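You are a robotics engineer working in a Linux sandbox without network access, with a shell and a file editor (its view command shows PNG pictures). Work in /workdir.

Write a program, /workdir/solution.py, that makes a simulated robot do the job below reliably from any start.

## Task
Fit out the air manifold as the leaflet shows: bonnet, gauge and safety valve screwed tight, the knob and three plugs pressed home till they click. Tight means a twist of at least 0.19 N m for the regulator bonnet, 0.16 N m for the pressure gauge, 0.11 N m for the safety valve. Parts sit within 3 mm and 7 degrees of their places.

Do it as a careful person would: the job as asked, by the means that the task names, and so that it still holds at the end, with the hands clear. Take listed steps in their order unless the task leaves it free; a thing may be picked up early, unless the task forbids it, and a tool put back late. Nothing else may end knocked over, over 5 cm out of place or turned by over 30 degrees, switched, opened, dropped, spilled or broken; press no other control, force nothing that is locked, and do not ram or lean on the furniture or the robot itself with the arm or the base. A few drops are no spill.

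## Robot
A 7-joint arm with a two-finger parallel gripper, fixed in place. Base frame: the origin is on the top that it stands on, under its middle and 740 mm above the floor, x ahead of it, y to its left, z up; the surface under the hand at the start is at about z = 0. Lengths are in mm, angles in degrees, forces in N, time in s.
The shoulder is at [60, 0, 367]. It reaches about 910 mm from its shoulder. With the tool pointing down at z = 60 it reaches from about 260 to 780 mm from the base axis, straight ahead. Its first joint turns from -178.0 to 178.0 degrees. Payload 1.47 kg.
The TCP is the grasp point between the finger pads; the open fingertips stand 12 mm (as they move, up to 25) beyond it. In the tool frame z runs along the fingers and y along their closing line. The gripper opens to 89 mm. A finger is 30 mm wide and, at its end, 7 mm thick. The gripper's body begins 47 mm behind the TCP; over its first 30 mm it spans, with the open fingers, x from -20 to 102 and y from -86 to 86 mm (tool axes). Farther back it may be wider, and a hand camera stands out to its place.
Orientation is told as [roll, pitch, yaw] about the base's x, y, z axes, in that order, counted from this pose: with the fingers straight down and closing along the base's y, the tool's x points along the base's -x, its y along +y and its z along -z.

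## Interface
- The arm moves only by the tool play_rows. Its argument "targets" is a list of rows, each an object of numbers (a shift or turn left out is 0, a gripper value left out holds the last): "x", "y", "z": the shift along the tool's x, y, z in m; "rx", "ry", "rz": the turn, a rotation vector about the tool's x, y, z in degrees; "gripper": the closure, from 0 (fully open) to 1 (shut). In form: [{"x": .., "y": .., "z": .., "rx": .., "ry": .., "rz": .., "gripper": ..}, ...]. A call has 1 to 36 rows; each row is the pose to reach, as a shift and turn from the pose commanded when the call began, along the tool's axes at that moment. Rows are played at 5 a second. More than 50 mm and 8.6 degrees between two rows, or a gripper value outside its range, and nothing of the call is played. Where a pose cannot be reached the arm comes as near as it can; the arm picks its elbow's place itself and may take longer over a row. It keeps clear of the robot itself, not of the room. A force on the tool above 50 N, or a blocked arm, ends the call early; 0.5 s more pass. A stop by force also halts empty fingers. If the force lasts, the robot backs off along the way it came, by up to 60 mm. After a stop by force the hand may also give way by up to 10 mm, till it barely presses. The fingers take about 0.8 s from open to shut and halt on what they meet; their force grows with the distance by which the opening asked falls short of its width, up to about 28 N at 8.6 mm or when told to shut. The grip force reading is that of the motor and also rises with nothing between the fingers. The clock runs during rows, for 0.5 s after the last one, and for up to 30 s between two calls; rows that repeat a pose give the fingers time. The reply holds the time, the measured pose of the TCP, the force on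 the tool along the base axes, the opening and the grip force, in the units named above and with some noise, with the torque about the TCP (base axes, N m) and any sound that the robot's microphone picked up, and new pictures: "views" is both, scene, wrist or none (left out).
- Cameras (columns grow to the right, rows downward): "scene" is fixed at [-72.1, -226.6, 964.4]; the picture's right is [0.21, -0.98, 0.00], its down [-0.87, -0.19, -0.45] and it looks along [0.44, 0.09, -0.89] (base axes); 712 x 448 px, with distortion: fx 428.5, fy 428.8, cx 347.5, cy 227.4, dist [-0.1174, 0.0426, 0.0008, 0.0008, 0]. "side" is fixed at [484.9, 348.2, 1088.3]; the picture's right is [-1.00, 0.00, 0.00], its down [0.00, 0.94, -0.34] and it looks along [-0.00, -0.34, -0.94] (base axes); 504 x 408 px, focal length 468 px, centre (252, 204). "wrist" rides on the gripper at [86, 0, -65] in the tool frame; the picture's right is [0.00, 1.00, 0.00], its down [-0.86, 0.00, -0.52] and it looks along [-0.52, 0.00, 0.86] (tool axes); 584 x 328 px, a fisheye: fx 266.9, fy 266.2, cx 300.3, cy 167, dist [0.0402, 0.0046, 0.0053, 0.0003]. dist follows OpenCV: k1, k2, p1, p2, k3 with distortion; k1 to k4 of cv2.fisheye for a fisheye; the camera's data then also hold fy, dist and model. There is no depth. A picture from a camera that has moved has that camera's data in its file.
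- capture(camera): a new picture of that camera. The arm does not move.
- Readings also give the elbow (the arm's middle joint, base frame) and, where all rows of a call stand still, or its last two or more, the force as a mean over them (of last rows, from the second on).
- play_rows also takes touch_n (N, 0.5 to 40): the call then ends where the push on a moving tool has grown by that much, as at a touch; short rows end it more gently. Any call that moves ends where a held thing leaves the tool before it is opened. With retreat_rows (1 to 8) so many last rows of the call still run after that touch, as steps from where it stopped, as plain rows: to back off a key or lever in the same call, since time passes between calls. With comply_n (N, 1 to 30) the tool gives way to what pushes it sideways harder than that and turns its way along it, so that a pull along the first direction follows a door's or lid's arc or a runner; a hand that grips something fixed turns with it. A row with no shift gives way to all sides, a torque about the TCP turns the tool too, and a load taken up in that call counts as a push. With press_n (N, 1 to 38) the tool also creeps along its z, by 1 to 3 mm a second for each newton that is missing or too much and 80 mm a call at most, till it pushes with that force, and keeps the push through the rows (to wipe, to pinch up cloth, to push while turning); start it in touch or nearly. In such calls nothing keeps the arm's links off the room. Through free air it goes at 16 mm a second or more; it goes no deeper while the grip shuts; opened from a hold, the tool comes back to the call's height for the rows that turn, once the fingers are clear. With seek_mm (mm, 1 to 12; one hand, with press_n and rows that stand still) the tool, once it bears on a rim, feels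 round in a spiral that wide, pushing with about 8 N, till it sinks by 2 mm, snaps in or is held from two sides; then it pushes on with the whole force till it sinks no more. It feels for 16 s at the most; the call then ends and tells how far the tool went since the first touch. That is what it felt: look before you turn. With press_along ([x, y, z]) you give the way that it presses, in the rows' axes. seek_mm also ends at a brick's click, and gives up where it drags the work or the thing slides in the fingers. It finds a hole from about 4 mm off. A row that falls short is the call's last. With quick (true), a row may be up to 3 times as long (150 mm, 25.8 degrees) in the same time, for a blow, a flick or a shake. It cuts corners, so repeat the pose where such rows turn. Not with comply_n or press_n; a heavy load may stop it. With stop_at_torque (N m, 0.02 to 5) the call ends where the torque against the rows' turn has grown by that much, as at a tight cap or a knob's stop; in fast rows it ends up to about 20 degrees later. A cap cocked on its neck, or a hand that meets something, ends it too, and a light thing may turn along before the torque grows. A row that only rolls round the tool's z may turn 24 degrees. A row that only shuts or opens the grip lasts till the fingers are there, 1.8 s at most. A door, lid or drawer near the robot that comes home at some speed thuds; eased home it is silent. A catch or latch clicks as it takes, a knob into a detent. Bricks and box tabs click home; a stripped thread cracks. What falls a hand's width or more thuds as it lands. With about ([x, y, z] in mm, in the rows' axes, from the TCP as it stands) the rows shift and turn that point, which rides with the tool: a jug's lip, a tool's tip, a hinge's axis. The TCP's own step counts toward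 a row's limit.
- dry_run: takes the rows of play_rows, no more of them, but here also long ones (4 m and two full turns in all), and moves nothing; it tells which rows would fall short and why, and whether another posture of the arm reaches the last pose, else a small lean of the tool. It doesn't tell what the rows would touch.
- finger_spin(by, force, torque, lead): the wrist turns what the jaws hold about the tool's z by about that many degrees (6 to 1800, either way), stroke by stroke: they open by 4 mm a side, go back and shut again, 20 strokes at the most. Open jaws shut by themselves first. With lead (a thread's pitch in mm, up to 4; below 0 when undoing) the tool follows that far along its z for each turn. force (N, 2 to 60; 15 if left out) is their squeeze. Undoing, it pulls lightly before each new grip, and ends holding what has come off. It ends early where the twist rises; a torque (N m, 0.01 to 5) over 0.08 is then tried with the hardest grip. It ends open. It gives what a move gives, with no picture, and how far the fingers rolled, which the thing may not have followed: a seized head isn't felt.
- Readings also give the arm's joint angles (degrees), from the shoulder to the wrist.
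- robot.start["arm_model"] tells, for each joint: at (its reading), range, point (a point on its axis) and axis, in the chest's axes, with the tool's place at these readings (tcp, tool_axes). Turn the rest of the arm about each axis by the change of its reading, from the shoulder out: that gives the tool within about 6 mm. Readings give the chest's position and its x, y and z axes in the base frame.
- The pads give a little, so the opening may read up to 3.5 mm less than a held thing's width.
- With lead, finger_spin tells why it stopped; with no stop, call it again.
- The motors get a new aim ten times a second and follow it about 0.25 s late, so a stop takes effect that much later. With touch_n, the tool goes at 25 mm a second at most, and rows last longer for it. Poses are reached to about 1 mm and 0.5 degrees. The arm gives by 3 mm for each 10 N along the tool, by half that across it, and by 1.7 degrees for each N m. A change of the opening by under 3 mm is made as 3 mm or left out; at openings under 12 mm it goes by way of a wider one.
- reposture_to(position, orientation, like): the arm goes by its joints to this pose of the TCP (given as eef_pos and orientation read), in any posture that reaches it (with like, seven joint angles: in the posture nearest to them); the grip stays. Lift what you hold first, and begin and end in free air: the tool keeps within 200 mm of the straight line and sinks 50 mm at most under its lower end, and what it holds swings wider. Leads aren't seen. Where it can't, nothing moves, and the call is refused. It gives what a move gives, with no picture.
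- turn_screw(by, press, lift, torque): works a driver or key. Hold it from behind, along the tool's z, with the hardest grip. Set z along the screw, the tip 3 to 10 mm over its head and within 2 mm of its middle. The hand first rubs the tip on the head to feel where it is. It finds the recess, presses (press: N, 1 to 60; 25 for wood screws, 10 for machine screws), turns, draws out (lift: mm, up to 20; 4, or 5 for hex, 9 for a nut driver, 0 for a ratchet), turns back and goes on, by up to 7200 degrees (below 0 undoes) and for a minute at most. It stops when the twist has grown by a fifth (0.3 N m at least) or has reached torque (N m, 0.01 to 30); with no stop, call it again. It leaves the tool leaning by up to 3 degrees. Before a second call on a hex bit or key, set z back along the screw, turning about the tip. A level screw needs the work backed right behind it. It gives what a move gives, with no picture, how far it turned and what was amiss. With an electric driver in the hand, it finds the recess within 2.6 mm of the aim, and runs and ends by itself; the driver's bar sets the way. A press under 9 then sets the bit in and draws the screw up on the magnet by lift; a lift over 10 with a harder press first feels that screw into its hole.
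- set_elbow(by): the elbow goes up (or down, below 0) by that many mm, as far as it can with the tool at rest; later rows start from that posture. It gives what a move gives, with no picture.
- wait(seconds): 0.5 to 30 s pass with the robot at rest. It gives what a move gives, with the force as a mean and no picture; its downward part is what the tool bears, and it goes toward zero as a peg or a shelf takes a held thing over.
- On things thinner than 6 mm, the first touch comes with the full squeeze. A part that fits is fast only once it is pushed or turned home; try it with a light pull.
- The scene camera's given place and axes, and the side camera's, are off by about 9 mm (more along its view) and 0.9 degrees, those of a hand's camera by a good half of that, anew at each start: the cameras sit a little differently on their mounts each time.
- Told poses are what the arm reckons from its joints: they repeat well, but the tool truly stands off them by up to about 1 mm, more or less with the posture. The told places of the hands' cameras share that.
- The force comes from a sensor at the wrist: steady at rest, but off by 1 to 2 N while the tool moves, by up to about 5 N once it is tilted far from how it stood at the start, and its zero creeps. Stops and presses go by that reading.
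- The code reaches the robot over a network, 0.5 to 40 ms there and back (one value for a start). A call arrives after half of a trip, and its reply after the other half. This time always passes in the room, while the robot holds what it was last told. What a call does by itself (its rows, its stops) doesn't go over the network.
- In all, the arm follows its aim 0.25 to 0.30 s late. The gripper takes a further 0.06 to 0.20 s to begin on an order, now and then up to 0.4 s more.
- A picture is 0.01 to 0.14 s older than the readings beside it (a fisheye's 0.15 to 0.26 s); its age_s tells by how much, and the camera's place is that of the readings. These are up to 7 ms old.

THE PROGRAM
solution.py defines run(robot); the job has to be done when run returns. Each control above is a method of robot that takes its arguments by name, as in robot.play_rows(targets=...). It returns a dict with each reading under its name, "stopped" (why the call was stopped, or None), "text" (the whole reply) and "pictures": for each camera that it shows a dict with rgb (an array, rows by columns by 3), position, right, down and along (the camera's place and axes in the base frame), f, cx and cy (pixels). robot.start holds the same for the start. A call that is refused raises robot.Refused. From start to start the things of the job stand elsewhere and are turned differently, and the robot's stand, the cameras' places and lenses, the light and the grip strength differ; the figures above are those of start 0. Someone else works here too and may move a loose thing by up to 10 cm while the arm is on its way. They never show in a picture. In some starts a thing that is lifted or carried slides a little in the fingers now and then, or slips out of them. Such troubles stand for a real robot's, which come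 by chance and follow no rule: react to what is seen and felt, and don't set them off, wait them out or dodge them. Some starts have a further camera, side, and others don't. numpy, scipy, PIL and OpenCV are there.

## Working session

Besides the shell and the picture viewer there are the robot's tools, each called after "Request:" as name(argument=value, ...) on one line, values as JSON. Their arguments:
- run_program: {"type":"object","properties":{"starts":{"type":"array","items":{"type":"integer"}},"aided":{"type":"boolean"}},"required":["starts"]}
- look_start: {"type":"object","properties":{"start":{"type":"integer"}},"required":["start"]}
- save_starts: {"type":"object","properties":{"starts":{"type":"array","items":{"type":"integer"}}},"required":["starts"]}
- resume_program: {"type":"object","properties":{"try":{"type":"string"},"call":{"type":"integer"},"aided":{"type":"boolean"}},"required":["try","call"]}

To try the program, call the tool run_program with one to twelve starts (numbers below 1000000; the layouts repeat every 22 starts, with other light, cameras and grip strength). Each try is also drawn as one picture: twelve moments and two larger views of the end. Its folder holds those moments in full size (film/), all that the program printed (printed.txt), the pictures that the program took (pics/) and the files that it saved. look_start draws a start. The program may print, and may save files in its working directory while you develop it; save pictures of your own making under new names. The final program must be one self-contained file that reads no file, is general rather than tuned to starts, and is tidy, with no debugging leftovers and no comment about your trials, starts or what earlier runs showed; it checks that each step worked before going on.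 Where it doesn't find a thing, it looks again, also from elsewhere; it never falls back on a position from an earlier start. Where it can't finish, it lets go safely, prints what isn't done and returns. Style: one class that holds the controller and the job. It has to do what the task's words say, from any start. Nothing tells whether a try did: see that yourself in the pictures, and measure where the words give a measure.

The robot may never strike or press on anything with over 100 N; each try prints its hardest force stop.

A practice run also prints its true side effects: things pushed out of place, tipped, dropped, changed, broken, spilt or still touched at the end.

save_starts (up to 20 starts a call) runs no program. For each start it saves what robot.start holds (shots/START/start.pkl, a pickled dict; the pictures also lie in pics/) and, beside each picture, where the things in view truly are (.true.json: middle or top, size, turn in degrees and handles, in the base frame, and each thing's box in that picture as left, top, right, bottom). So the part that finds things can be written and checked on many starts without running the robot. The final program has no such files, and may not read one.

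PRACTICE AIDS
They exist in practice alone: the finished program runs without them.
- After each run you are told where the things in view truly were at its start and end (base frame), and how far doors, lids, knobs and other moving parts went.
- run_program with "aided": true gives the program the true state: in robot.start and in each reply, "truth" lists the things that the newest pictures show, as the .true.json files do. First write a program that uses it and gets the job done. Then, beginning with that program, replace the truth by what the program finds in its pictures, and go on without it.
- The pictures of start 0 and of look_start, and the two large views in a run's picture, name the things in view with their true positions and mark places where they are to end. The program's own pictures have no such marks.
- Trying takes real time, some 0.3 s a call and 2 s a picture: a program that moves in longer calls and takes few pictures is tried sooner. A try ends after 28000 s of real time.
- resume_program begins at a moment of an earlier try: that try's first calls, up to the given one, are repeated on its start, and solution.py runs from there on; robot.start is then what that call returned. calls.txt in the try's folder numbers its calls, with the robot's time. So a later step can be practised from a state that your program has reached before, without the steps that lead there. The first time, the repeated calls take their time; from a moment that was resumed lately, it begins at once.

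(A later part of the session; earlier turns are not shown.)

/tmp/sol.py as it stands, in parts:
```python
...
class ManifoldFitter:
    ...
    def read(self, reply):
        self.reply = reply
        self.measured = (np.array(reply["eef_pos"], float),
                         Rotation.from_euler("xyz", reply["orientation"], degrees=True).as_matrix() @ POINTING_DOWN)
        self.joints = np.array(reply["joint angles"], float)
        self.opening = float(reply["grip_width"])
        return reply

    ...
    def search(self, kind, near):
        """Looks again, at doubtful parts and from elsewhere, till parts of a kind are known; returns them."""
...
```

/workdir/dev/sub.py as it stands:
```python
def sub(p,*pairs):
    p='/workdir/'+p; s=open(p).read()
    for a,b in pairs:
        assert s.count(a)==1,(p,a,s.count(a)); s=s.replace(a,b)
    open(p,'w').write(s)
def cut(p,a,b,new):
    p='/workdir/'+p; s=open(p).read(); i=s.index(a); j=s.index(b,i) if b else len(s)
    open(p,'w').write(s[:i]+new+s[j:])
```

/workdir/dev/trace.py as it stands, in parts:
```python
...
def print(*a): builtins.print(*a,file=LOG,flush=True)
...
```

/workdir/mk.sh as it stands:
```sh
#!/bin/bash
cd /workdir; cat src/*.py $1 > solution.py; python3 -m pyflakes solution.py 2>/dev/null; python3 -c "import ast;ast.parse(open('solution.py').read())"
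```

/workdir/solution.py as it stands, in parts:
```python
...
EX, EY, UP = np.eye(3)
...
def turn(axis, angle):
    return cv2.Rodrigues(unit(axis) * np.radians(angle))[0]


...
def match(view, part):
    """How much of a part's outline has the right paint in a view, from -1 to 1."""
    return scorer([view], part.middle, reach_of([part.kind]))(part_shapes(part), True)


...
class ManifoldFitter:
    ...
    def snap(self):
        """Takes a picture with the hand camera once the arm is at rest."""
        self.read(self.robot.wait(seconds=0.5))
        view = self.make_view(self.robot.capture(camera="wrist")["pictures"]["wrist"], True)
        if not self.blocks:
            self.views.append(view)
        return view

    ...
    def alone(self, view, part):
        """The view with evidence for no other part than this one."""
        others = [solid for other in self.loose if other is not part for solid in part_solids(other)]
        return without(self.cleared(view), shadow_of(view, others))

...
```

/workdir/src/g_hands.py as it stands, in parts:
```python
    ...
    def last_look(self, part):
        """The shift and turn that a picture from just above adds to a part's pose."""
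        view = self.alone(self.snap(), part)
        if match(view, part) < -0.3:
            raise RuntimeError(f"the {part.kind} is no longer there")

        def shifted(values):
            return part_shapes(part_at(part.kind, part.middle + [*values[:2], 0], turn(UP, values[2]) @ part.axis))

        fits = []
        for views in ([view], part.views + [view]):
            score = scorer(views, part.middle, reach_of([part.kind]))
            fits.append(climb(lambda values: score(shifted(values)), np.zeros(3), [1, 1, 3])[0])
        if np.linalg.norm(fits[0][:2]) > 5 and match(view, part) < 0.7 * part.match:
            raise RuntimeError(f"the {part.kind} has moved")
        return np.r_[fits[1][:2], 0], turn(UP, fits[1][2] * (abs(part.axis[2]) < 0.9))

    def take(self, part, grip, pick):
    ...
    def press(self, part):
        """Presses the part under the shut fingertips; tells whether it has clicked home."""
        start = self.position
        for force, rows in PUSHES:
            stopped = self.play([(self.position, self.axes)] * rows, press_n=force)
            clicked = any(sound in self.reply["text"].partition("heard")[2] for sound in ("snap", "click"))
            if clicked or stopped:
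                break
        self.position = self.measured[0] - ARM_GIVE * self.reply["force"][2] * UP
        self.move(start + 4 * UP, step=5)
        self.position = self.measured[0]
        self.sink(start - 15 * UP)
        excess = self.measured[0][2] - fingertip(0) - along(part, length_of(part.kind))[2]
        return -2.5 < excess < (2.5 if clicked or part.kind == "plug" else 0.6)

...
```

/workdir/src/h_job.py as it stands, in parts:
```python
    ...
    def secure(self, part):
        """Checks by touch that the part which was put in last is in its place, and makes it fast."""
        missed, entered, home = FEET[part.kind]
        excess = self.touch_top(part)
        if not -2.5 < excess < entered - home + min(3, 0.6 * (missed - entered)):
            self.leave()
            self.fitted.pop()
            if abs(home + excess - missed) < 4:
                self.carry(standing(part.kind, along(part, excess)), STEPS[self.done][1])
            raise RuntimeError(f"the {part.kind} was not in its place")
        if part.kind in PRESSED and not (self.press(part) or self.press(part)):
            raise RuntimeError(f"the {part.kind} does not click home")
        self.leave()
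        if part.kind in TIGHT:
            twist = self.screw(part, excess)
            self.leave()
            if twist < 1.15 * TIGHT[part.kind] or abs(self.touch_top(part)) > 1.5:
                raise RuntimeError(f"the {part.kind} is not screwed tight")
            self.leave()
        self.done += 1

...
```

```bash
cd /workdir && cat src/e_scene.py
```

```text
    # ------------------------------------------------------------------------------ the bench

    def find_leaflet(self):
        """Finds the leaflet from above; the bench behind it and beyond the kit is kept out of."""
        for x, y in [(0, 150), (250, 150), (122, -150), (-60, 220), (300, 220), (-60, -220), (300, -220)]:
            self.look(self.at(x, y, 0), 430, spin=self.yaw + 90)
            if len(self.views) > 3 and self.place_leaflet():
                return
        raise RuntimeError("the leaflet was not found")

    def place_leaflet(self):
        places = [(*self.at(x, side * y, 0)[:2], self.yaw + side * 90 + skew) for side in (1, -1)
                  for x in range(-100, 401, 25) for y in range(200, 281, 20) for skew in (-10, -5, 0, 5, 10)]
        place, score = fit_leaflet(self.views, places)
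        if score < 4000:
            return False
        face, axes = leaflet_face(*place), turn(UP, self.yaw)
        back = box(face[:3] + heading(place[2]) * LEAFLET_DEPTH * 0.6,
                   [LEAFLET_DEPTH * 0.6, LEAFLET_WIDTH, LEAFLET_HEIGHT], turn(UP, place[2]))
        self.leaflet = [face + np.r_[0, 0, 0, 6, 4, 4, np.zeros(10)], back]
        self.side = np.sign(heading(place[2]) @ axes[:, 1])
        self.bounds = [box(self.at(0, self.side * (KIT_Y[1] + 500), 0), [3000, 1000, 2 * LEAFLET_HEIGHT + 20], axes),
                       box(self.at(0, self.side * (KIT_Y[1] + 605), 0), [3000, 1000, 3000], axes),
                       box(self.at(KIT_X[0] - 500, 0, 0), [1000, 3000, 3000], axes),
                       box(self.at(KIT_X[1] + 600, 0, 0), [1000, 3000, 240], axes)]
        return True

    def in_kit_area(self, point):
        x, y, _ = (point - self.origin) @ turn(UP, self.yaw)
        under_leaflet = clearance(np.linspace(point, point + LEAFLET_HEIGHT * UP, 30), self.leaflet).min() < 4
        return KIT_X[0] < x < KIT_X[1] and KIT_Y[0] < self.side * y < KIT_Y[1] and not under_leaflet

    def cleared(self, view):
        """The view without the things that are not loose parts."""
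        body, flange, *rest = self.manifold_solids()
        ports = [rod(self.at(x, 0, 30), self.at(x, 0, BODY_TOP), 8) for x in (GAUGE_PORT, VALVE_PORT)]
        fitted = [solid for part in self.fitted for solid in part_solids(part)]
        fixed = shadow_of(view, rest + ports + self.leaflet[:1] + fitted, 2)
        face = box(self.at(BODY_MIDDLE, 0, BODY_TOP), [BODY_LENGTH - 8, BODY_WIDTH - 8, 0.1], turn(UP, self.yaw))
        top = shadow_of(view, [face])
        lying = top & ~fixed & (cv2.dilate(view.paints["blue"], np.ones((3, 3))) < 0)
        round_lying = top & (cv2.dilate(lying.astype(np.uint8), np.ones((21, 21))) > 0)
        footprints = [block * np.r_[1, 1, 0, 1, 1, 0.01, np.ones(10)] for block in self.blocks]
        return without(view, fixed | shadow_of(view, [body, flange], 2) & ~round_lying,
                       shadow_of(view, self.blocks, 1) & ~shadow_of(view, footprints))

    def slabs(self):
        """The things that a part may lie on, each with the height of its top."""
        return [(self.manifold_solids()[0], BODY_TOP)] + [(block, 2 * block[5]) for block in self.blocks]

    def floor_seen(self, view, spot):
        """The height of what a thing lies on that a view shows at this spot."""
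        for slab, top in self.slabs():
            ends = [on_level(view, project(view, spot), top + height) * [1, 1, 0] + UP for height in (0, 18)]
            if clearance(np.array(ends), [slab]).max() < 0:
                return top
        return 0

    def floor_under(self, part):
        """The height of what a part lies on."""
        foot = part.middle[None] * [1, 1, 0] + UP
        tops = [top for slab, top in self.slabs() if top < part.middle[2] - 4 and clearance(foot, [slab])[0] < 0]
        return max(tops, default=0)

    def scan(self, view):
        """Brings the list of loose parts up to date with what a view shows."""
        view = rest = self.cleared(view)
        self.loose = [part for part in self.loose if sight(view, part) < 0.9 * part.sight
                      and (sight(view, part) < 0.25 or match(view, part) > 0.2)]
        for part in self.loose:
            rest = without(rest, shadow_of(view, part_solids(part), 3))
        for paint, (smallest, kinds) in TELLTALES.items():
            tried = []
            while True:
                spots = [spot for spot in patches(rest, paint, smallest) if self.in_kit_area(spot)
                         and np.linalg.norm(spot - view.origin) < 520 and unit(view.origin - spot)[2] > 0.5
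                         and all(np.linalg.norm(spot - other) > 5 for other in tried)]
                if not spots:
                    break
                tried.append(spots[0])
                part = fit_resting(dict.fromkeys(kinds, 1), [rest], spots[0])
                height = part.middle[2] + self.floor_seen(view, spots[0])
                part.middle = on_level(view, project(view, part.middle), height)
                part.sight = sight(view, part)
                if part.match > 0.3 and part.sight > 0.03:
                    self.loose.append(part)
                    rest = without(rest, shadow_of(view, part_solids(part), 2))

    def look_over(self, spots, distance, done=lambda: False):
        """Looks at one spot after another, where it can, till it is done; returns the views."""
        views = []
        for spot in spots:
            if done():
                break
            view = self.look(spot, distance, spin=self.yaw + 90)
            if view:
                views.append(view)
                if self.blocks:
                    self.scan(view)
        return views

    def survey(self):
        """Looks over the whole kit to find the blocks and the loose parts."""
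        before = self.views[-11:]
        spots = [(380, 120), (90, 120), (-200, 120), (-200, -120), (90, -120), (330, -120)]
        views = self.look_over([self.at(x, self.side * y, 0) for x, y in spots], 330)
        if not self.blocks or (len(views) > 3 and any(has_moved(views, block) for block in self.blocks)):
            self.blocks = fit_blocks(before + views, self.at(BODY_MIDDLE, 0, 0))
            for view in before[::2] + views:
                self.scan(view)
        self.views = []

    def all_known(self, kind, but):
        """Whether all parts of a kind are accounted for without this one."""
        known = [part for part in self.loose + self.fitted if part.kind == kind and part is not but]
        return len(known) >= sum(kind == step for step, _ in STEPS)

    def search(self, kind, near):
        """Looks again, at doubtful parts and from elsewhere, till parts of a kind are known; returns them."""
        def found():
            return [part for part in self.loose if part.kind == kind]

        self.look_over([near * [1, 1, 0]], 300, found)
        for part in list(self.loose):
            doubtful = part.match < 0.55 or self.all_known(part.kind, part)
            if doubtful and not found() and paint_of(part.kind) == paint_of(kind):
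                self.inspect(part)
        spots = [self.at(x, self.side * y, 0) for x in range(-330, 500, 160) for y in (-170, 0, 190)]
        self.look_over(sorted(spots, key=lambda spot: np.linalg.norm(spot - near)), 300, found)
        return found()

    def part_near(self, guess):
        """The loose part that has taken the place of a guess, if there is one."""
        parts = [part for part in self.loose if paint_of(part.kind) == paint_of(guess.kind)
                 and np.linalg.norm(part.middle - guess.middle) < 45]
        return min(parts, key=lambda part: np.linalg.norm(part.middle - guess.middle), default=None)

    def alone(self, view, part):
        """The view with evidence for no other part than this one."""
        others = [solid for other in self.loose if other is not part for solid in part_solids(other)]
        return without(self.cleared(view), shadow_of(view, others))

    def identify(self, part, views):
        """The kind and pose that fit these views of a part best."""
        views = [self.alone(view, part) for view in views]
        kinds = {kind: 0.85 if self.all_known(kind, but=part) else 1 for kind in TELLTALES[paint_of(part.kind)][1]}
        spot = on_level(views[-1], project(views[-1], bulk_of(part)), 15)
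        at_rest, free = fit_resting(kinds, views, spot), fit_freely(kinds, views, spot)
        best = free if free.score > 1.2 * at_rest.score else at_rest
        if best.axis[2] > 0.985:
            best.axis = UP
        if best.kind == "knob" and bore_shown(views, best, 1) > bore_shown(views, best, -1):
            best.axis = -best.axis
        best.sight, best.views = 1.0, views
        return best

    def inspect(self, guess):
        """Looks at a part from two sides or more; returns it with its kind and pose fixed, or None if it is gone."""
        views, part, best = [], guess, None
        way = bearing(guess.axis) if guess.kind == "knob" and abs(guess.axis[2]) < 0.5 else self.yaw
        way += 180 * ((self.position - guess.middle) @ heading(way) < 0)
        for side in (0, 180, 90, -90):
            view = self.look(part.middle, 210, 27, way + side)
            if view:
                part.sight = np.inf if match(self.alone(view, part), part) > 0.6 else 0
                self.scan(view)
                if self.part_near(part):
                    views, part = views + [view], self.part_near(part)
                    best = self.identify(part, views) if len(views) > 1 else None
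            if (side and not views) or (best and best.match > (0.72 if paint_of(best.kind) == "grey" else 0.6)):
                break
        self.loose = [other for other in self.loose if other is not part]
        if not best or best.match < 0.3:
            return None
        self.loose = [other for other in self.loose if np.linalg.norm(other.middle - best.middle) > 10] + [best]
        return best

    def find(self, kind, near):
        """A loose part of this kind, looked at closely."""
        for _ in range(5):
            guesses = self.search(kind, near)
            if not guesses:
                break
            guess = min(guesses, key=lambda part: np.linalg.norm(part.middle - near) - 500 * min(part.match, 0.6)
                        + 300 * sum(np.linalg.norm(part.middle - middle) < 10 for middle, _ in self.bad_grips))
            part, near = self.inspect(guess), guess.middle
            if part and part.kind == kind:
                return part
        raise RuntimeError(f"the {kind} was not found")
```

```bash
cd /workdir && grep capture runs/043_start1012/calls.txt | awk '{printf "%s:%s ", $1,$2}'; cat /tmp/c1.py
```

```text
5:5.8 8:9.2 12:13.3 15:17.0 20:28.0 24:33.1 27:36.7 31:41.8 36:49.2 39:52.6 43:57.5 46:63.7 49:67.2 52:70.7 55:73.2 59:78.3 62:80.8 65:92.3 68:96.2 73:104.6 87:128.9 90:133.2 94:139.8 108:163.2 112:168.9 115:172.6 118:177.6 123:183.8 144:215.5 147:220.6 151:227.5 166:247.6 169:251.4 172:254.9 176:261.9 187:277.6 190:281.3 193:284.9 196:288.3 200:293.8 203:296.5 206:300.1 209:304.5 215:317.6 225:331.2 229:336.1 232:340.7 235:347.5 239:357.6 249:371.4 253:376.1 256:380.6 259:387.3 265:402.3 276:417.6 279:420.6 282:424.1 285:427.3 289:432.7 292:435.2 295:439.1 298:443.6 302:452.0 312:465.4 316:470.1 321:482.5 331:496.6 335:501.3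 338:505.9 341:511.7 345:522.2 359:544.5 363:549.3 368:558.0 388:589.2 391:593.3 395:600.1 417:633.8 421:640.2 425:647.3 447:680.4 451:686.1 456:697.3 472:724.0 476:728.5 482:737.6 572:876.2 575:879.6 580:886.1 605:924.1 609:929.8 613:938.1 639:980.2 642:983.8 645:986.5 648:989.8 652:994.9 655:997.8 658:1002.2 661:1006.7 665:1014.8 686:1046.7 689:1049.6 692:1052.4 695:1054.8 699:1060.2 702:1062.8 817:1226.2 820:1229.3 824:1236.0 947:1406.0 950:1409.5 955:1417.4 983:1462.0 986:1465.8 991:1473.1 1007:1499.6 1011:1505.5 1017:1514.7 1053:1567.3 1056:1570.6 1061:1578.6 import sys,json,glob; sys.path.insert(0,'/workdir/dev')
from fake import *
def load(run,n=9):
    F=sorted(glob.glob(f'/workdir/runs/{run}/pics/*wrist.json'))[:n]; V=[]
    mount=np.column_stack([[0,1,0],unit([-0.86,0,-0.52]),unit([-0.52,0,0.86])])
    for p in F:
        j=json.load(open(p)); j['rgb']=cv2.imread(p[:-4]+'png')[...,::-1]
        axes=ManifoldFitter.picture_axes(j); T=axes@mount.T; pos=np.array(j['position'])-T@[86,0,-65]
        q=postures(pos,T); q=min(q,key=ManifoldFitter.strain) if q else np.array([0,0,0,90,0,90,0.])
        v=Record(rgb=j['rgb'],origin=np.array(j['position'],float),axes=axes,focal=np.array([j['f'],j['fy']]),centre=np.array([j['cx'],j['cy']]),dist=j['dist'],fisheye=True,tool=(pos,T),joints=q,opening=89.)
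        v.hidden=hidden_pixels(v,22); v.paints=paints(v); V.append(v)
    return V
if __name__=='__main__':
    V=load('040_start1006')
    f=ManifoldFitter.__new__(ManifoldFitter); f.origin=np.array([485,399,0.]); f.yaw=-135.
    places=[(*f.at(x,side*y,0)[:2],f.yaw+side*90+skew) for side in (1,-1) for x in range(-100,401,25) for y in range(200,281,20) for skew in (-10,-5,0,5,10)]
    for n in range(4,9):
        pl,sc=fit_leaflet(V[:n],places); print(n,leaflet_face(*pl)[:3].round(),round(pl[2]),round(sc))
    T=[np.hstack([cv2.resize(v.rgb,(292,164)),np.dstack([cv2.resize(((v.paints['light']+1)*127).astype(np.uint8),(292,164))]*3)]) for v in V]
    cv2.imwrite('/tmp/o.png',np.vstack([np.hstack(T[i:i+2]) for i in range(0,8,2)])[...,::-1])
```

```bash
cd /workdir && ls runs/043_start1012/pics | grep png | tr '\n' ' ' | head -c 2500; cat runs/043_start1012/pics/004_wrist.json 2>/dev/null | head -c 600
```

```text
000_scene.png 000_side.png 000_wrist.png 006_wrist.png 009_wrist.png 014_wrist.png 018_wrist.png 025_wrist.png 030_wrist.png 033_wrist.png 038_wrist.png 044_wrist.png 048_wrist.png 053_wrist.png 057_wrist.png 060_wrist.png 064_wrist.png 067_wrist.png 072_wrist.png 076_wrist.png 080_wrist.png 083_wrist.png 089_wrist.png 1010_wrist.png 1013_wrist.png 1018_wrist.png 1047_wrist.png 1050_wrist.png 1055_wrist.png 1072_wrist.png 1076_wrist.png 107_wrist.png 1082_wrist.png 110_wrist.png 1129_wrist.png 1132_wrist.png 1138_wrist.png 115_wrist.png 132_wrist.png 136_wrist.png 140_wrist.png 143_wrist.png 149_wrist.png 173_wrist.png 176_wrist.png 181_wrist.png 197_wrist.png 200_wrist.png 204_wrist.png 208_wrist.png 220_wrist.png 223_wrist.png 227_wrist.png 230_wrist.png 234_wrist.png 237_wrist.png 241_wrist.png 244_wrist.png 251_wrist.png 261_wrist.png 266_wrist.png 269_wrist.png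 272_wrist.png 277_wrist.png 287_wrist.png 292_wrist.png 295_wrist.png 298_wrist.png 305_wrist.png 317_wrist.png 320_wrist.png 323_wrist.png 326_wrist.png 330_wrist.png 333_wrist.png 336_wrist.png 340_wrist.png 344_wrist.png 354_wrist.png 359_wrist.png 364_wrist.png 375_wrist.png 379_wrist.png 382_wrist.png 385_wrist.png 390_wrist.png 404_wrist.png 409_wrist.png 414_wrist.png 435_wrist.png 438_wrist.png 442_wrist.png 465_wrist.png 469_wrist.png 474_wrist.png 497_wrist.png 501_wrist.png 506_wrist.png 523_wrist.png 527_wrist.png 533_wrist.png 626_wrist.png 629_wrist.png 635_wrist.png 660_wrist.png 664_wrist.png 669_wrist.png 695_wrist.png 698_wrist.png 702_wrist.png 705_wrist.png 709_wrist.png 712_wrist.png 715_wrist.png 718_wrist.png 722_wrist.png 744_wrist.png 747_wrist.png 750_wrist.png 753_wrist.png 757_wrist.png 760_wrist.png 878_wrist.png 881_wrist.png 885_wrist.png 
```

```bash
cd /workdir && cat > /tmp/m1.py <<'E'
import sys,glob,cv2,numpy as np,os
run,a,b=sys.argv[1],int(sys.argv[2]),int(sys.argv[3])
F=sorted(glob.glob(f'/workdir/runs/{run}/pics/*wrist.png'),key=lambda p:int(os.path.basename(p).split('_')[0]))
F=[f for f in F if a<=int(os.path.basename(f).split('_')[0])<=b]
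T=[]
for f in F:
    im=cv2.imread(f)[20:310,110:490]; im=cv2.resize(im,(266,203))
    cv2.putText(im,os.path.basename(f).split('_')[0],(3,15),0,0.5,(0,255,255),2); T.append(im)
while len(T)%6: T.append(T[0]*0)
cv2.imwrite('/tmp/o.png',np.vstack([np.hstack(T[i:i+6]) for i in range(0,len(T),6)]))
print(len(F))
E
python3 /tmp/m1.py 043_start1012 197 414
```

```text
43
```

View /tmp/o.png

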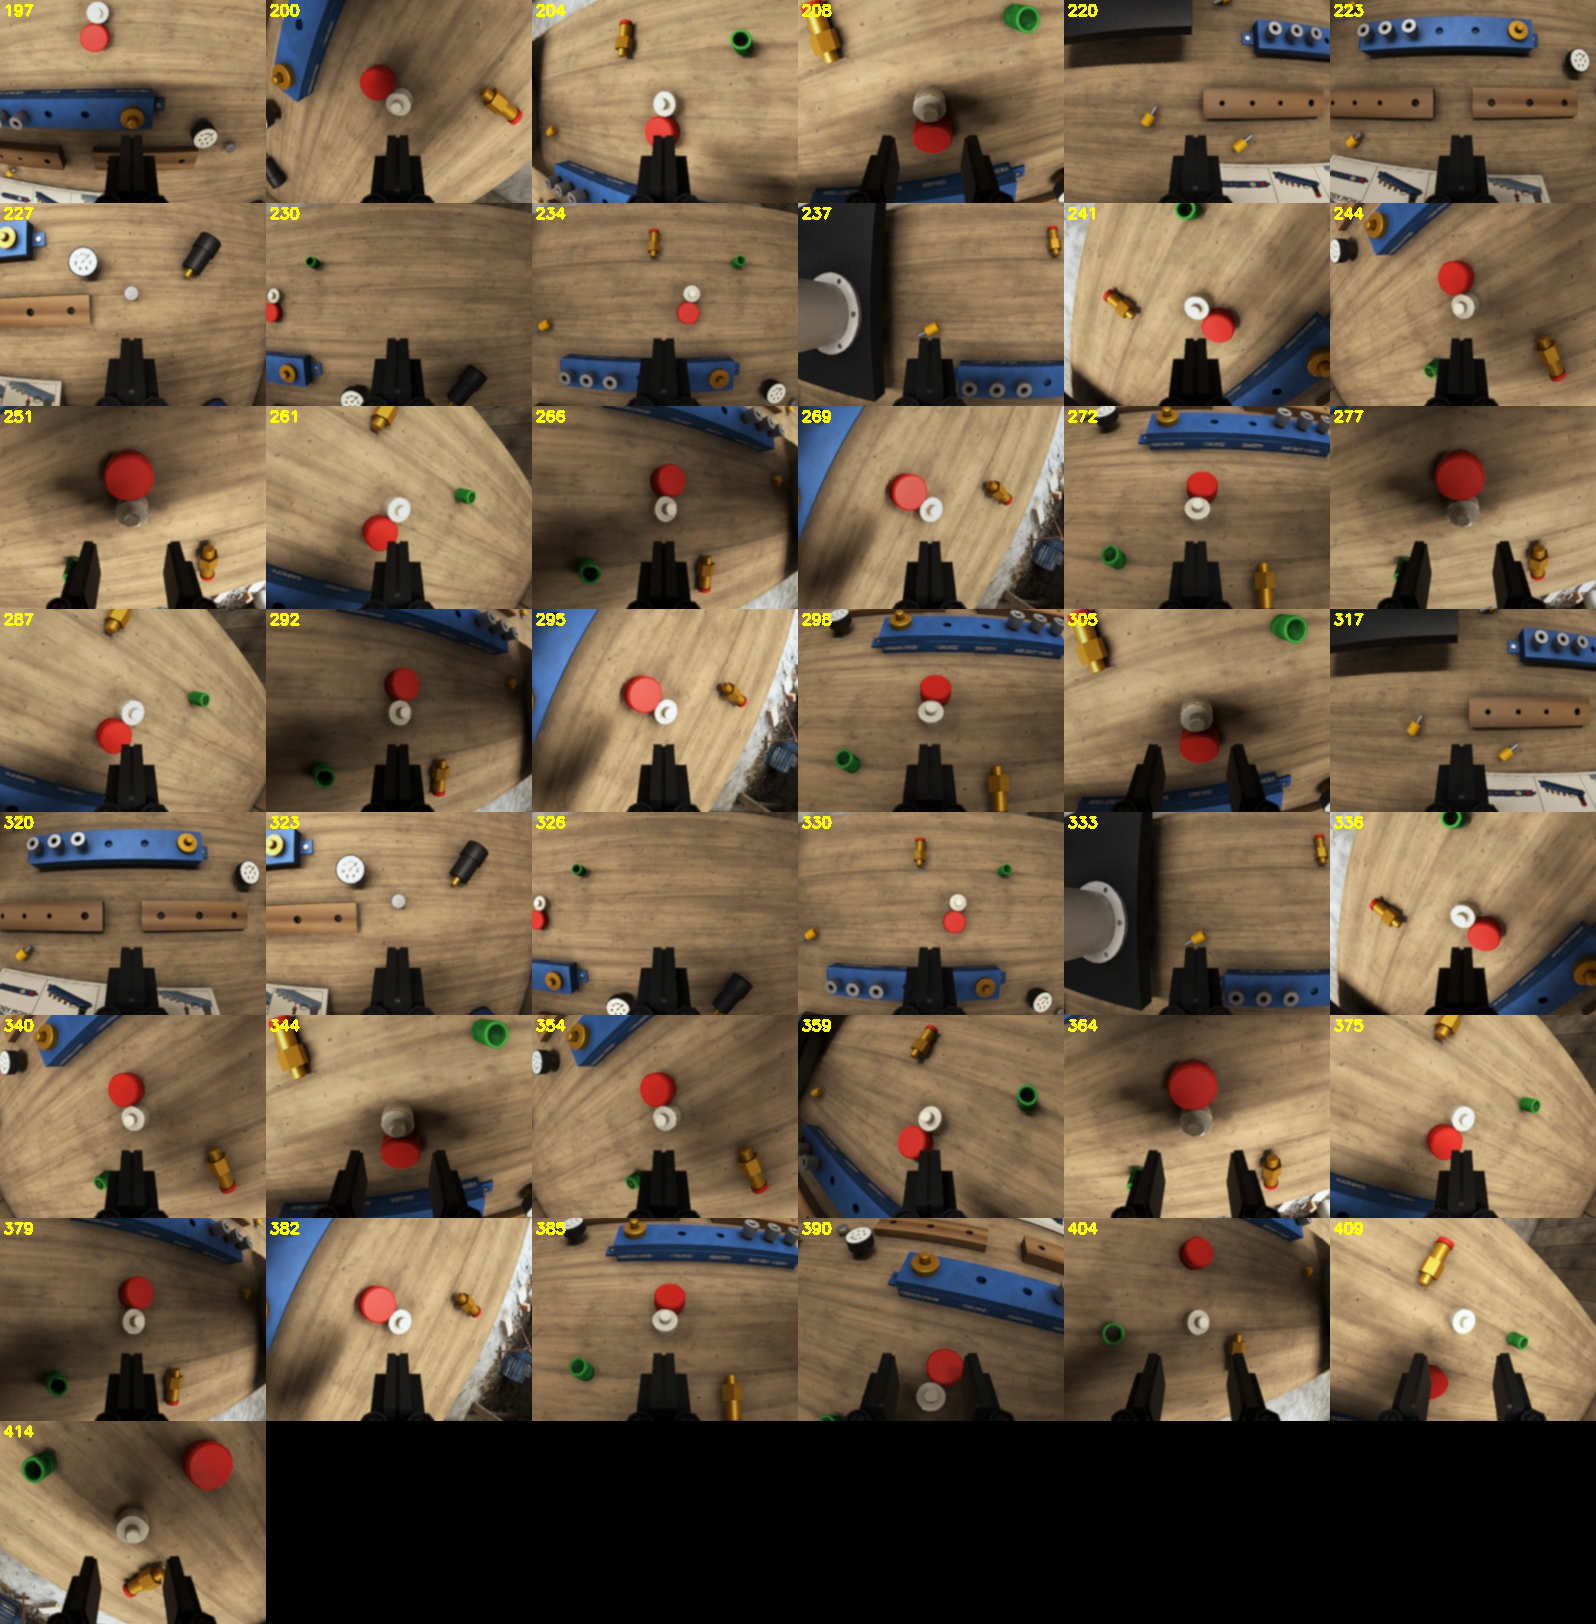

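```bash
cd /workdir && python3 /tmp/m1.py 043_start1012 695 885; awk '$1>=639 && $1<=730' runs/043_start1012/calls.txt | awk '{printf "%s:%s:%s ", $1,$2,substr($4,1,4)}'
```

```text
18
639:980.2:capt 640:982.8:repo 641:983.8:wait 642:983.8:capt 643:985.5:repo 644:986.5:wait 645:986.5:capt 646:988.7:repo 647:989.7:wait 648:989.8:capt 649:992.4:repo 650:993.9:repo 651:994.9:wait 652:994.9:capt 653:996.7:repo 654:997.8:wait 655:997.8:capt 656:1001.1:repo 657:1002.2:wait 658:1002.2:capt 659:1005.6:repo 660:1006.6:wait 661:1006.7:capt 662:1012.2:repo 663:1013.8:play 664:1014.8:wait 665:1014.8:capt 666:1016.0:play 667:1018.3:play 668:1019.9:play 669:1021.6:play 670:1023.3:play 671:1024.4:repo 672:1027.1:repo 673:1028.1:repo 674:1030.9:play 675:1032.0:play 676:1033.7:play 677:1034.7:play 678:1035.8:play 679:1037.7:play 680:1038.7:play 681:1039.8:play 682:1041.4:play 683:1043.5:repo 684:1045.6:repo 685:1046.6:wait 686:1046.7:capt 687:1048.6:repo 688:1049.6:wait 689:1049.6:capt 690:1051.3:repo 691:1052.3:wait 692:1052.4:capt 693:1053.8:repo 694:1054.8:wait 695:1054.8:capt 696:1056.9:repo 697:1059.1:repo 698:1060.2:wait 699:1060.2:capt 700:1061.7:repo 701:1062.7:wait 702:1062.8:capt 703:1064.5:play 704:1066.2:repo 705:1068.4:play 706:1069.8:play 707:1070.8:play 708:1072.2:play 709:1074.8:repo 710:1076.2:play 711:1079.1:play 712:1080.1:wait 713:1081.2:wait 714:1082.2:wait 715:1083.9:play 716:1085.8:play 717:1087.0:play 718:1088.5:play 719:1089.3:play 720:1091.0:play 721:1092.9:play 722:1094.1:play 723:1095.6:play 724:1096.4:play 725:1098.1:play 726:1099.6:play 727:1100.8:play 728:1102.3:play 729:1103.1:play 730:1104.8:play 
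```

View /tmp/o.png

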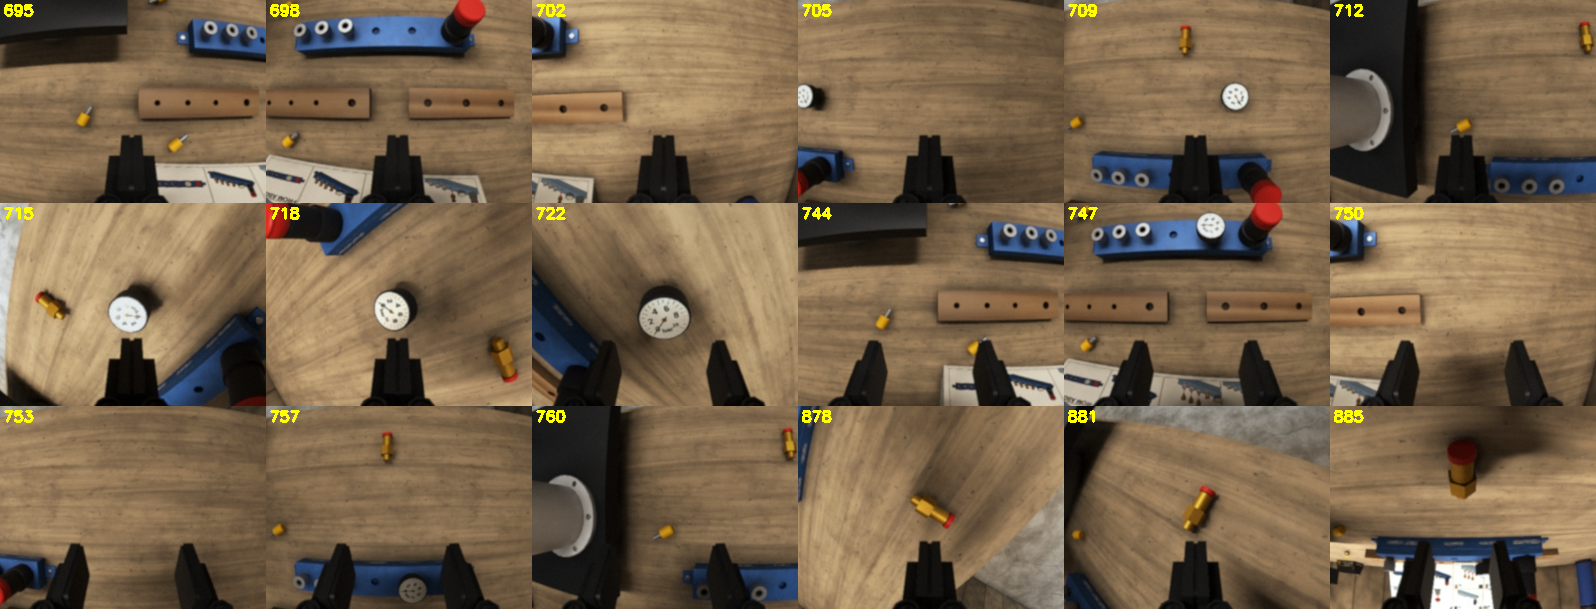

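```bash
cd /workdir && grep -n "bad_grips" src/*.py; grep -n -A12 "^FEET" src/*.py; grep -n "^PUSHES\|^PRESSED\|^TIGHT" src/*.py; cat dev/trace.py | head -70; ls runs | tail -32 | tr '\n' ' '
```

```text
src/d_motion.py:20:        self.views, self.bad_grips, self.bumps = [], [], []
src/e_scene.py:186:                        + 300 * sum(np.linalg.norm(part.middle - middle) < 10 for middle, _ in self.bad_grips))
src/f_plan.py:108:        for grip, (middle, axes) in itertools.product(grips, self.bad_grips):
src/g_hands.py:52:        self.bad_grips.append((part.middle, grip.axes))
src/g_hands.py:69:        self.bad_grips.pop()
src/b_kit.py:35:FEET = {"poppet": (46, 22, 22), "piston": (58, 46, 46), "spring": (72, 62, 62), "seat": (90, 81, 81),
src/b_kit.py-36-        "bonnet": (46, 39, 34.5), "knob": (118.5, 106.5, 105.3), "gauge": (34, 30, 24), "valve": (34, 30, 24),
src/b_kit.py-37-        "plug": (62, 51, 45.5)}
src/b_kit.py-38-# The leaflet's steps, each with its place along the manifold.
src/b_kit.py-39-STEPS = [(kind, 0) for kind in ("poppet", "piston", "spring", "seat", "bonnet", "knob")] \
src/b_kit.py-40-    + [("gauge", GAUGE_PORT), ("valve", VALVE_PORT)] + [("plug", x) for x in FITTINGS]
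src/b_kit.py-41-STACKED, PRESSED = ("poppet", "piston", "spring", "seat"), ("knob", "plug")
src/b_kit.py-42-# The twist in N m at which each screwed part is tight, and the threads' pitch.
src/b_kit.py-43-TIGHT, PITCH = {"bonnet": 0.19, "gauge": 0.16, "valve": 0.11}, 1.5
src/b_kit.py-44-# The growing pushes on a pressed part till it clicks: the force in N, and for how many rows it is held.
src/b_kit.py-45-PUSHES = ((15, 4), (26, 7), (31, 7), (37, 12))
src/b_kit.py-46-# These cannot be stood up for a new grip, so they go in from a slanted one.
src/b_kit.py-47-SLENDER = ("valve", "plug")
src/b_kit.py:43:TIGHT, PITCH = {"bonnet": 0.19, "gauge": 0.16, "valve": 0.11}, 1.5
src/b_kit.py:45:PUSHES = ((15, 4), (26, 7), (31, 7), (37, 12))

# ---- dev tracing
import pickle, builtins, traceback, time as _t
LOG=open('log.txt','w'); np.set_printoptions(precision=1,suppress=True,linewidth=250)
def print(*a): builtins.print(*a,file=LOG,flush=True)
def _slim(v): return {k:x for k,x in vars(v).items() if k not in('tones','hidden','paints')}
def _fmt(x):
    if isinstance(x,Record):
        if hasattr(x,'kind'): return f"<{x.kind} {x.middle} ax{np.round(x.axis*100).astype(int)} m{getattr(x,'match',0):.2f}>"
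        if hasattr(x,'slant'): return f"<grip sl{x.slant} w{x.width} c{x.cost:.0f} tipH{(np.array([0,0,fingertip(x.width)])-along(x.held,0))@x.held.axis:.0f}>"
        if hasattr(x,'way'): return f"<{'final' if getattr(x,'final',0) else 'at'} {x.position} q{x.joints.round().astype(int)} op{x.opening} c{x.cost:.0f}>"
        return '<rec>'
    if isinstance(x,(tuple,list)): return '('+' '.join(map(_fmt,x))+')'
    if isinstance(x,float): return f'{x:.2f}'
    if isinstance(x,np.ndarray) and x.ndim>1: return 'R'
    return str(x)
class Spy:
    def __init__(s,r): s.r=r; s.n=0; s.start=r.start; s.Refused=r.Refused; s.truth=r.start.get('truth'); s.t=0
    def __getattr__(s,k):
        def f(**a):
            try: o=getattr(s.r,k)(**a)
            except s.Refused as e: print('   REFUSED',k,e); raise
            s.n+=1; s.t=o.get('time_s',s.t)
            if s.t>LIMIT: raise TimeoutError('LIMIT')
            if k=='capture': s.truth=o.get('truth')
            txt=o['text']; heard=[l for l in txt.split('\n') if 'heard' in l]
            if 'press_n' in a: LOG.write('P%d%s '%(a['press_n'],o.get('force')))
            if heard or (o.get('stopped') and 'as much as was asked' not in o['stopped'] and 'amount asked' not in o['stopped']): print(f'   #{s.n} {k}',o.get('stopped'),heard,o.get('force'))
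            return o
        return f
STATES={}; RESUME=None; FIRST=0; LIMIT=2200
def _state(f):
    st={k:v for k,v in vars(f).items() if k in('origin','yaw','mount_error','told_mount','side','leaflet','bounds','blocks')}
    for n in('loose','fitted'): st[n]=[{k:x for k,x in vars(p).items() if k!='views'} for p in getattr(f,n)]
    return pickle.loads(pickle.dumps(st))
class Dev(ManifoldFitter):
    def bring(s,kind,x):
        STATES.setdefault(STEPS.index((kind,x)),(s.robot.n,_state(s))); return super().bring(kind,x)
    def snap(s):
        v=super().snap(); v.truth=s.robot.truth; v.call=s.robot.n; v.held=s.hold and vars(s.hold.held)
        with open('views.pkl','ab') as o: pickle.dump(_slim(v),o)
        if s.blocks: pickle.dump(_state(s),open('state.pkl','wb'))
        return v
    def twist(s,*a,**k):
        r=super().twist(*a,**k)
        if r[0]>0: LOG.write('%.0f%s '%(r[0],'!'*r[1]))
        return r
    def torque(s,*a):
        r=super().torque(*a); LOG.write('T%.2f '%r); return r
    def true(s,kind,p):
        T=[t for t in s.robot.truth or [] if t['name'].endswith(kind)]
        if T: t=min(T,key=lambda t:np.linalg.norm(t['centre']-p)); return f"TRUE {t['centre']} d{p-t['centre']} tilt {t['tilt']}"
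        return ''
    def inspect(s,g):
        p=super().inspect(g)
        if p and s.robot.truth is not None: LOG.write(s.true(p.kind,p.middle)+' ')
        return p
    def check_hold(s):
        super().check_hold()
        if s.robot.truth is not None:
            v=s.snap(); h=s.hold.held; p=s.measured[0]+s.measured[1]@h.middle
            T=[t for t in s.robot.truth if t['name'].endswith(h.kind)]; et=np.degrees(np.arccos(np.clip((s.measured[1]@h.axis)[2],-1,1)))
            t=min(T,key=lambda t:np.linalg.norm(t['centre']-p)) if T else None
            if not t or np.linalg.norm(t['centre']-p)>2 or abs(t['tilt']-et)>2.5: print('    SLID w',s.opening,s.true(h.kind,p),'expect tilt %.0f'%et,'tool',(t['centre']-p)@s.measured[1] if t else '')
    def probe(s,p,d,k):
        r=super().probe(p,d,k); LOG.write('p%.1f '%r); return r
    def sink(s,p,*a):
        r=super().sink(p,*a)
        if s.hold and s.hold.held.kind=='plug': LOG.write('s%.1f/'%(s.measured[0][2]-p[2]-7))
        return r
038_start93 039_start93 040_start1000 040_start1001 040_start1002 040_start1003 040_start1004 040_start1005 040_start1006 040_start1007 040_start1008 040_start1009 040_start1010 040_start1011 041_start1006 042_start1002 042_start1006 042_start1007 042_start1009 042_start1011 043_start1012 043_start1013 043_start1014 043_start1015 043_start1016 043_start1017 043_start1018 043_start1019 043_start1020 043_start1021 043_start1022 043_start1023 
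```

```bash
cd /workdir && grep -n -A3 '"plug"' src/b_kit.py | head -30; ls runs/042_start1002; grep -n "heard\|press" runs/042_start1002/log.txt | cut -c1-260 | tail -14
```

```text
23:    "plug": [(0, 16, 4, "grey"), (16, 39, 9, "yellow")],
24-}
25-# How the parts can come to rest: the rise of the axis above the level.
26-RESTS = {"poppet": (90, 0), "piston": (90, 0), "spring": (90, 0), "seat": (90, -90, 34), "bonnet": (-5, 90),
27:         "knob": (90, 0), "gauge": (90, 37, 0, -90), "valve": (-4,), "plug": (0, -90)}
28-# The paints by which parts are found: the smallest patch in square mm, and what it may be.
29-TELLTALES = {"grey": (260, ("seat", "piston", "gauge", "bonnet")), "green": (100, ("spring",)),
30:             "red": (450, ("knob",)), "yellow": (65, ("poppet", "plug", "valve"))}
31-# The sections by which each part may be held.
32-HOLDS = {"poppet": (0,), "piston": (0,), "spring": (0,), "seat": (1, 0), "bonnet": (1,), "knob": (0,),
33:         "gauge": (2,), "valve": (1,), "plug": (1,)}
34-# The height of each part's foot where it misses its place, where it has gone in, and where it is home.
35-FEET = {"poppet": (46, 22, 22), "piston": (58, 46, 46), "spring": (72, 62, 62), "seat": (90, 81, 81),
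36-        "bonnet": (46, 39, 34.5), "knob": (118.5, 106.5, 105.3), "gauge": (34, 30, 24), "valve": (34, 30, 24),
37:        "plug": (62, 51, 45.5)}
38-# The leaflet's steps, each with its place along the manifold.
39-STEPS = [(kind, 0) for kind in ("poppet", "piston", "spring", "seat", "bonnet", "knob")] \
40:    + [("gauge", GAUGE_PORT), ("valve", VALVE_PORT)] + [("plug", x) for x in FITTINGS]
41:STACKED, PRESSED = ("poppet", "piston", "spring", "seat"), ("knob", "plug")
42-# The twist in N m at which each screwed part is tight, and the threads' pitch.
43-TIGHT, PITCH = {"bonnet": 0.19, "gauge": 0.16, "valve": 0.11}, 1.5
44-# The growing pushes on a pressed part till it clicks: the force in N, and for how many rows it is held.
--
47:SLENDER = ("valve", "plug")
48-# Where a part is tried round the middle of its place, nearest first.
49-PROBES = sorted((1.25 * (a * heading(0) + b * heading(60))
50-                 for a in range(-3, 4) for b in range(-3, 4) if abs(a + b) < 4),
calls.txt
film
film.png
log.txt
pics
printed.txt
solution.py
state.pkl
steps.pkl
views.pkl
90:P15[-6.8, -5.5, 15.8] P26[-11.9, -8.7, 26.4]    #495 play_rows None ['heard: snap'] [-11.9, -8.7, 26.4]
91:#493-497 t738 press(<knob [519.5 363.2 114.2] ax[  0   0 100] m0.00>) -> True
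131:P15[-2.7, -1.3, 16.1] P26[-6.6, -4.2, 25.6]    #880 play_rows None ['heard: snap'] [-6.6, -4.2, 25.6]
132:#878-883 t1277 press(<plug [395.6 239.7  63.9] ax[  0   0 100] m0.00>) -> True
141:P15[-1.2, -2.4, 15.2] P26[-6.0, -5.6, 25.8]    #921 play_rows None ['heard: snap'] [-6.0, -5.6, 25.8]
142:#919-924 t1336 press(<plug [367.2 211.5  63.9] ax[  0   0 100] m0.00>) -> True
151:P15[-3.1, -1.2, 15.2] P26[-6.3, -4.8, 26.4]    #960 play_rows None ['heard: snap'] [-6.3, -4.8, 26.4]
152:#958-963 t1391 press(<plug [338.9 183.2  63.9] ax[  0   0 100] m0.00>) -> True
```

```bash
cd /workdir && python3 - <<'E'
import glob,re,collections
C=collections.Counter()
for f in sorted(glob.glob('runs/0[34]*/log.txt')):
    L=open(f).read().split('\n')
    for i,l in enumerate(L):
        m=re.search(r'press\(<(plug|knob).*-> (\w+)',l)
        if m:
            prev=L[i-1]
            heard='snap' in prev or 'click' in prev
            force=re.findall(r'P(\d+)\[',prev+l)
            early=any('snap' in x for x in L[i-8:i-1] if not x.startswith('P'))
            C[(m[1],m[2],heard,force[-1] if force else None,early)]+=1
            if m[1]=='plug' and not heard: print(f,i,force,early,l[-90:])
for k,v in sorted(C.items(),key=str): print(k,v)
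E
```

```text
('knob', 'True', True, '26', False) 17
('knob', 'True', True, '27', False) 10
('plug', 'True', True, '15', False) 11
('plug', 'True', True, '26', False) 42
('plug', 'True', True, '27', False) 18
('plug', 'True', True, '31', False) 2
('plug', 'True', True, '37', False) 2
```

```bash
cd /workdir && cat > /tmp/e1.py <<'E'
import sys; sys.path.insert(0,'/workdir/dev')
from sub import *
sub('src/g_hands.py',
('''        view = self.alone(self.snap(), part)
        if match(view, part) < -0.3:
            raise RuntimeError(f"the {part.kind} is no longer there")

''','''        view = self.alone(self.snap(), part)

'''),
('''        if np.linalg.norm(fits[0][:2]) > 5 and match(view, part) < 0.7 * part.match:
            raise RuntimeError(f"the {part.kind} has moved")
        return np.r_[fits[1][:2], 0], turn(UP, fits[1][2] * (abs(part.axis[2]) < 0.9))
''','''        if match(view, part) > (0.7 * part.match if np.linalg.norm(fits[0][:2]) > 5 else -0.3):
            return np.r_[fits[1][:2], 0], turn(UP, fits[1][2] * (abs(part.axis[2]) < 0.9))
        # A part that is found again on the spot of an earlier attempt counts for more than one poor picture.
        if any(np.linalg.norm(part.middle - middle) < 4 for middle, _ in self.bad_grips[:-1]):
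            return np.zeros(3), np.eye(3)
        raise RuntimeError(f"the {part.kind} is not seen where it was")
'''),
('''            if clicked or stopped:
                break
''','''            if clicked:
                print(f"The {part.kind} has clicked.")
            if clicked or stopped:
                break
'''))
sub('src/h_job.py',
('''                raise RuntimeError(f"the {part.kind} is not screwed tight")
''','''                raise RuntimeError(f"the {part.kind} is not screwed tight")
            print(f"The {part.kind} is tight at {twist:.2f} N m.")
'''))
E
python3 /tmp/e1.py && ./mk.sh && diff /tmp/sol_043.py solution.py; awk 'length>120' src/*.py; grep -n -A10 "^def standing\|^def part_at" src/*.py | head -40; sed -n 100,116p src/f_plan.py
```

```text
1492,1493d1491
<         if match(view, part) < -0.3:
<             raise RuntimeError(f"the {part.kind} is no longer there")
1502,1504c1500,1505
<         if np.linalg.norm(fits[0][:2]) > 5 and match(view, part) < 0.7 * part.match:
<             raise RuntimeError(f"the {part.kind} has moved")
<         return np.r_[fits[1][:2], 0], turn(UP, fits[1][2] * (abs(part.axis[2]) < 0.9))
---
>         if match(view, part) > (0.7 * part.match if np.linalg.norm(fits[0][:2]) > 5 else -0.3):
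>             return np.r_[fits[1][:2], 0], turn(UP, fits[1][2] * (abs(part.axis[2]) < 0.9))
>         # A part that is found again on the spot of an earlier attempt counts for more than one poor picture.
>         if any(np.linalg.norm(part.middle - middle) < 4 for middle, _ in self.bad_grips[:-1]):
>             return np.zeros(3), np.eye(3)
>         raise RuntimeError(f"the {part.kind} is not seen where it was")
1599a1601,1602
>             if clicked:
>                 print(f"The {part.kind} has clicked.")
1702a1706
>             print(f"The {part.kind} is tight at {twist:.2f} N m.")
src/b_kit.py:66:def part_at(kind, middle, axis):
src/b_kit.py-67-    return Record(kind=kind, middle=np.array(middle, float), axis=np.array(axis, float), match=0.0, sight=0.0, views=[])
src/b_kit.py-68-
src/b_kit.py-69-
src/b_kit.py-70-def along(part, height):
src/b_kit.py-71-    """The point on a part's axis so far from its foot."""
src/b_kit.py-72-    return part.middle + part.axis * (height - length_of(part.kind) / 2)
src/b_kit.py-73-
src/b_kit.py-74-
src/b_kit.py:75:def standing(kind, foot):
src/b_kit.py-76-    return part_at(kind, foot + UP * length_of(kind) / 2, UP)
src/b_kit.py-77-
src/b_kit.py-78-
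src/b_kit.py-79-def resting(kind, spot, yaw, rise):
src/b_kit.py-80-    """The part at rest on the bench with its middle over a spot."""
src/b_kit.py-81-    axis = heading(yaw) * np.cos(np.radians(rise)) + UP * np.sin(np.radians(rise))
src/b_kit.py-82-    low = min((end - length_of(kind) / 2) * axis[2] - radius * np.cos(np.radians(rise))
src/b_kit.py-83-              for *ends, radius, _ in SECTIONS[kind] for end in ends)
src/b_kit.py-84-    return part_at(kind, [spot[0], spot[1], -low], axis)
src/b_kit.py-85-
                goals.append(Record(rise=rise, lift=None, slant=180, core=None,
                                    spots=[(resting(part.kind, spot, 0, rise).middle, cost) for spot, cost in spots]))
        return goals

    def plan(self, part, place, patience):
        """A grip for a part, the way to take it, and the way to put it in its place or down again."""
        solids, floor = self.solids(but=part), self.floor_under(part) * (abs(part.axis[2]) < 0.9)
        grips = [*grips_across(part, floor), *grips_lengthwise(part, floor)]
        for grip, (middle, axes) in itertools.product(grips, self.bad_grips):
            if np.linalg.norm(part.middle - middle) < 10:
                grip.cost += 35 * (np.trace(axes.T @ grip.axes) > 2.92)
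                grip.cost += 25 * (abs(axes[:, 1] @ grip.axes[:, 1]) > 0.95)
        grips.sort(key=lambda grip: grip.cost)
        picks, best = {}, (np.inf, None)
        for rank, goal in enumerate(self.goals_for(part, place, solids)):
            drops = {}
            for index, grip in enumerate(grips):
```

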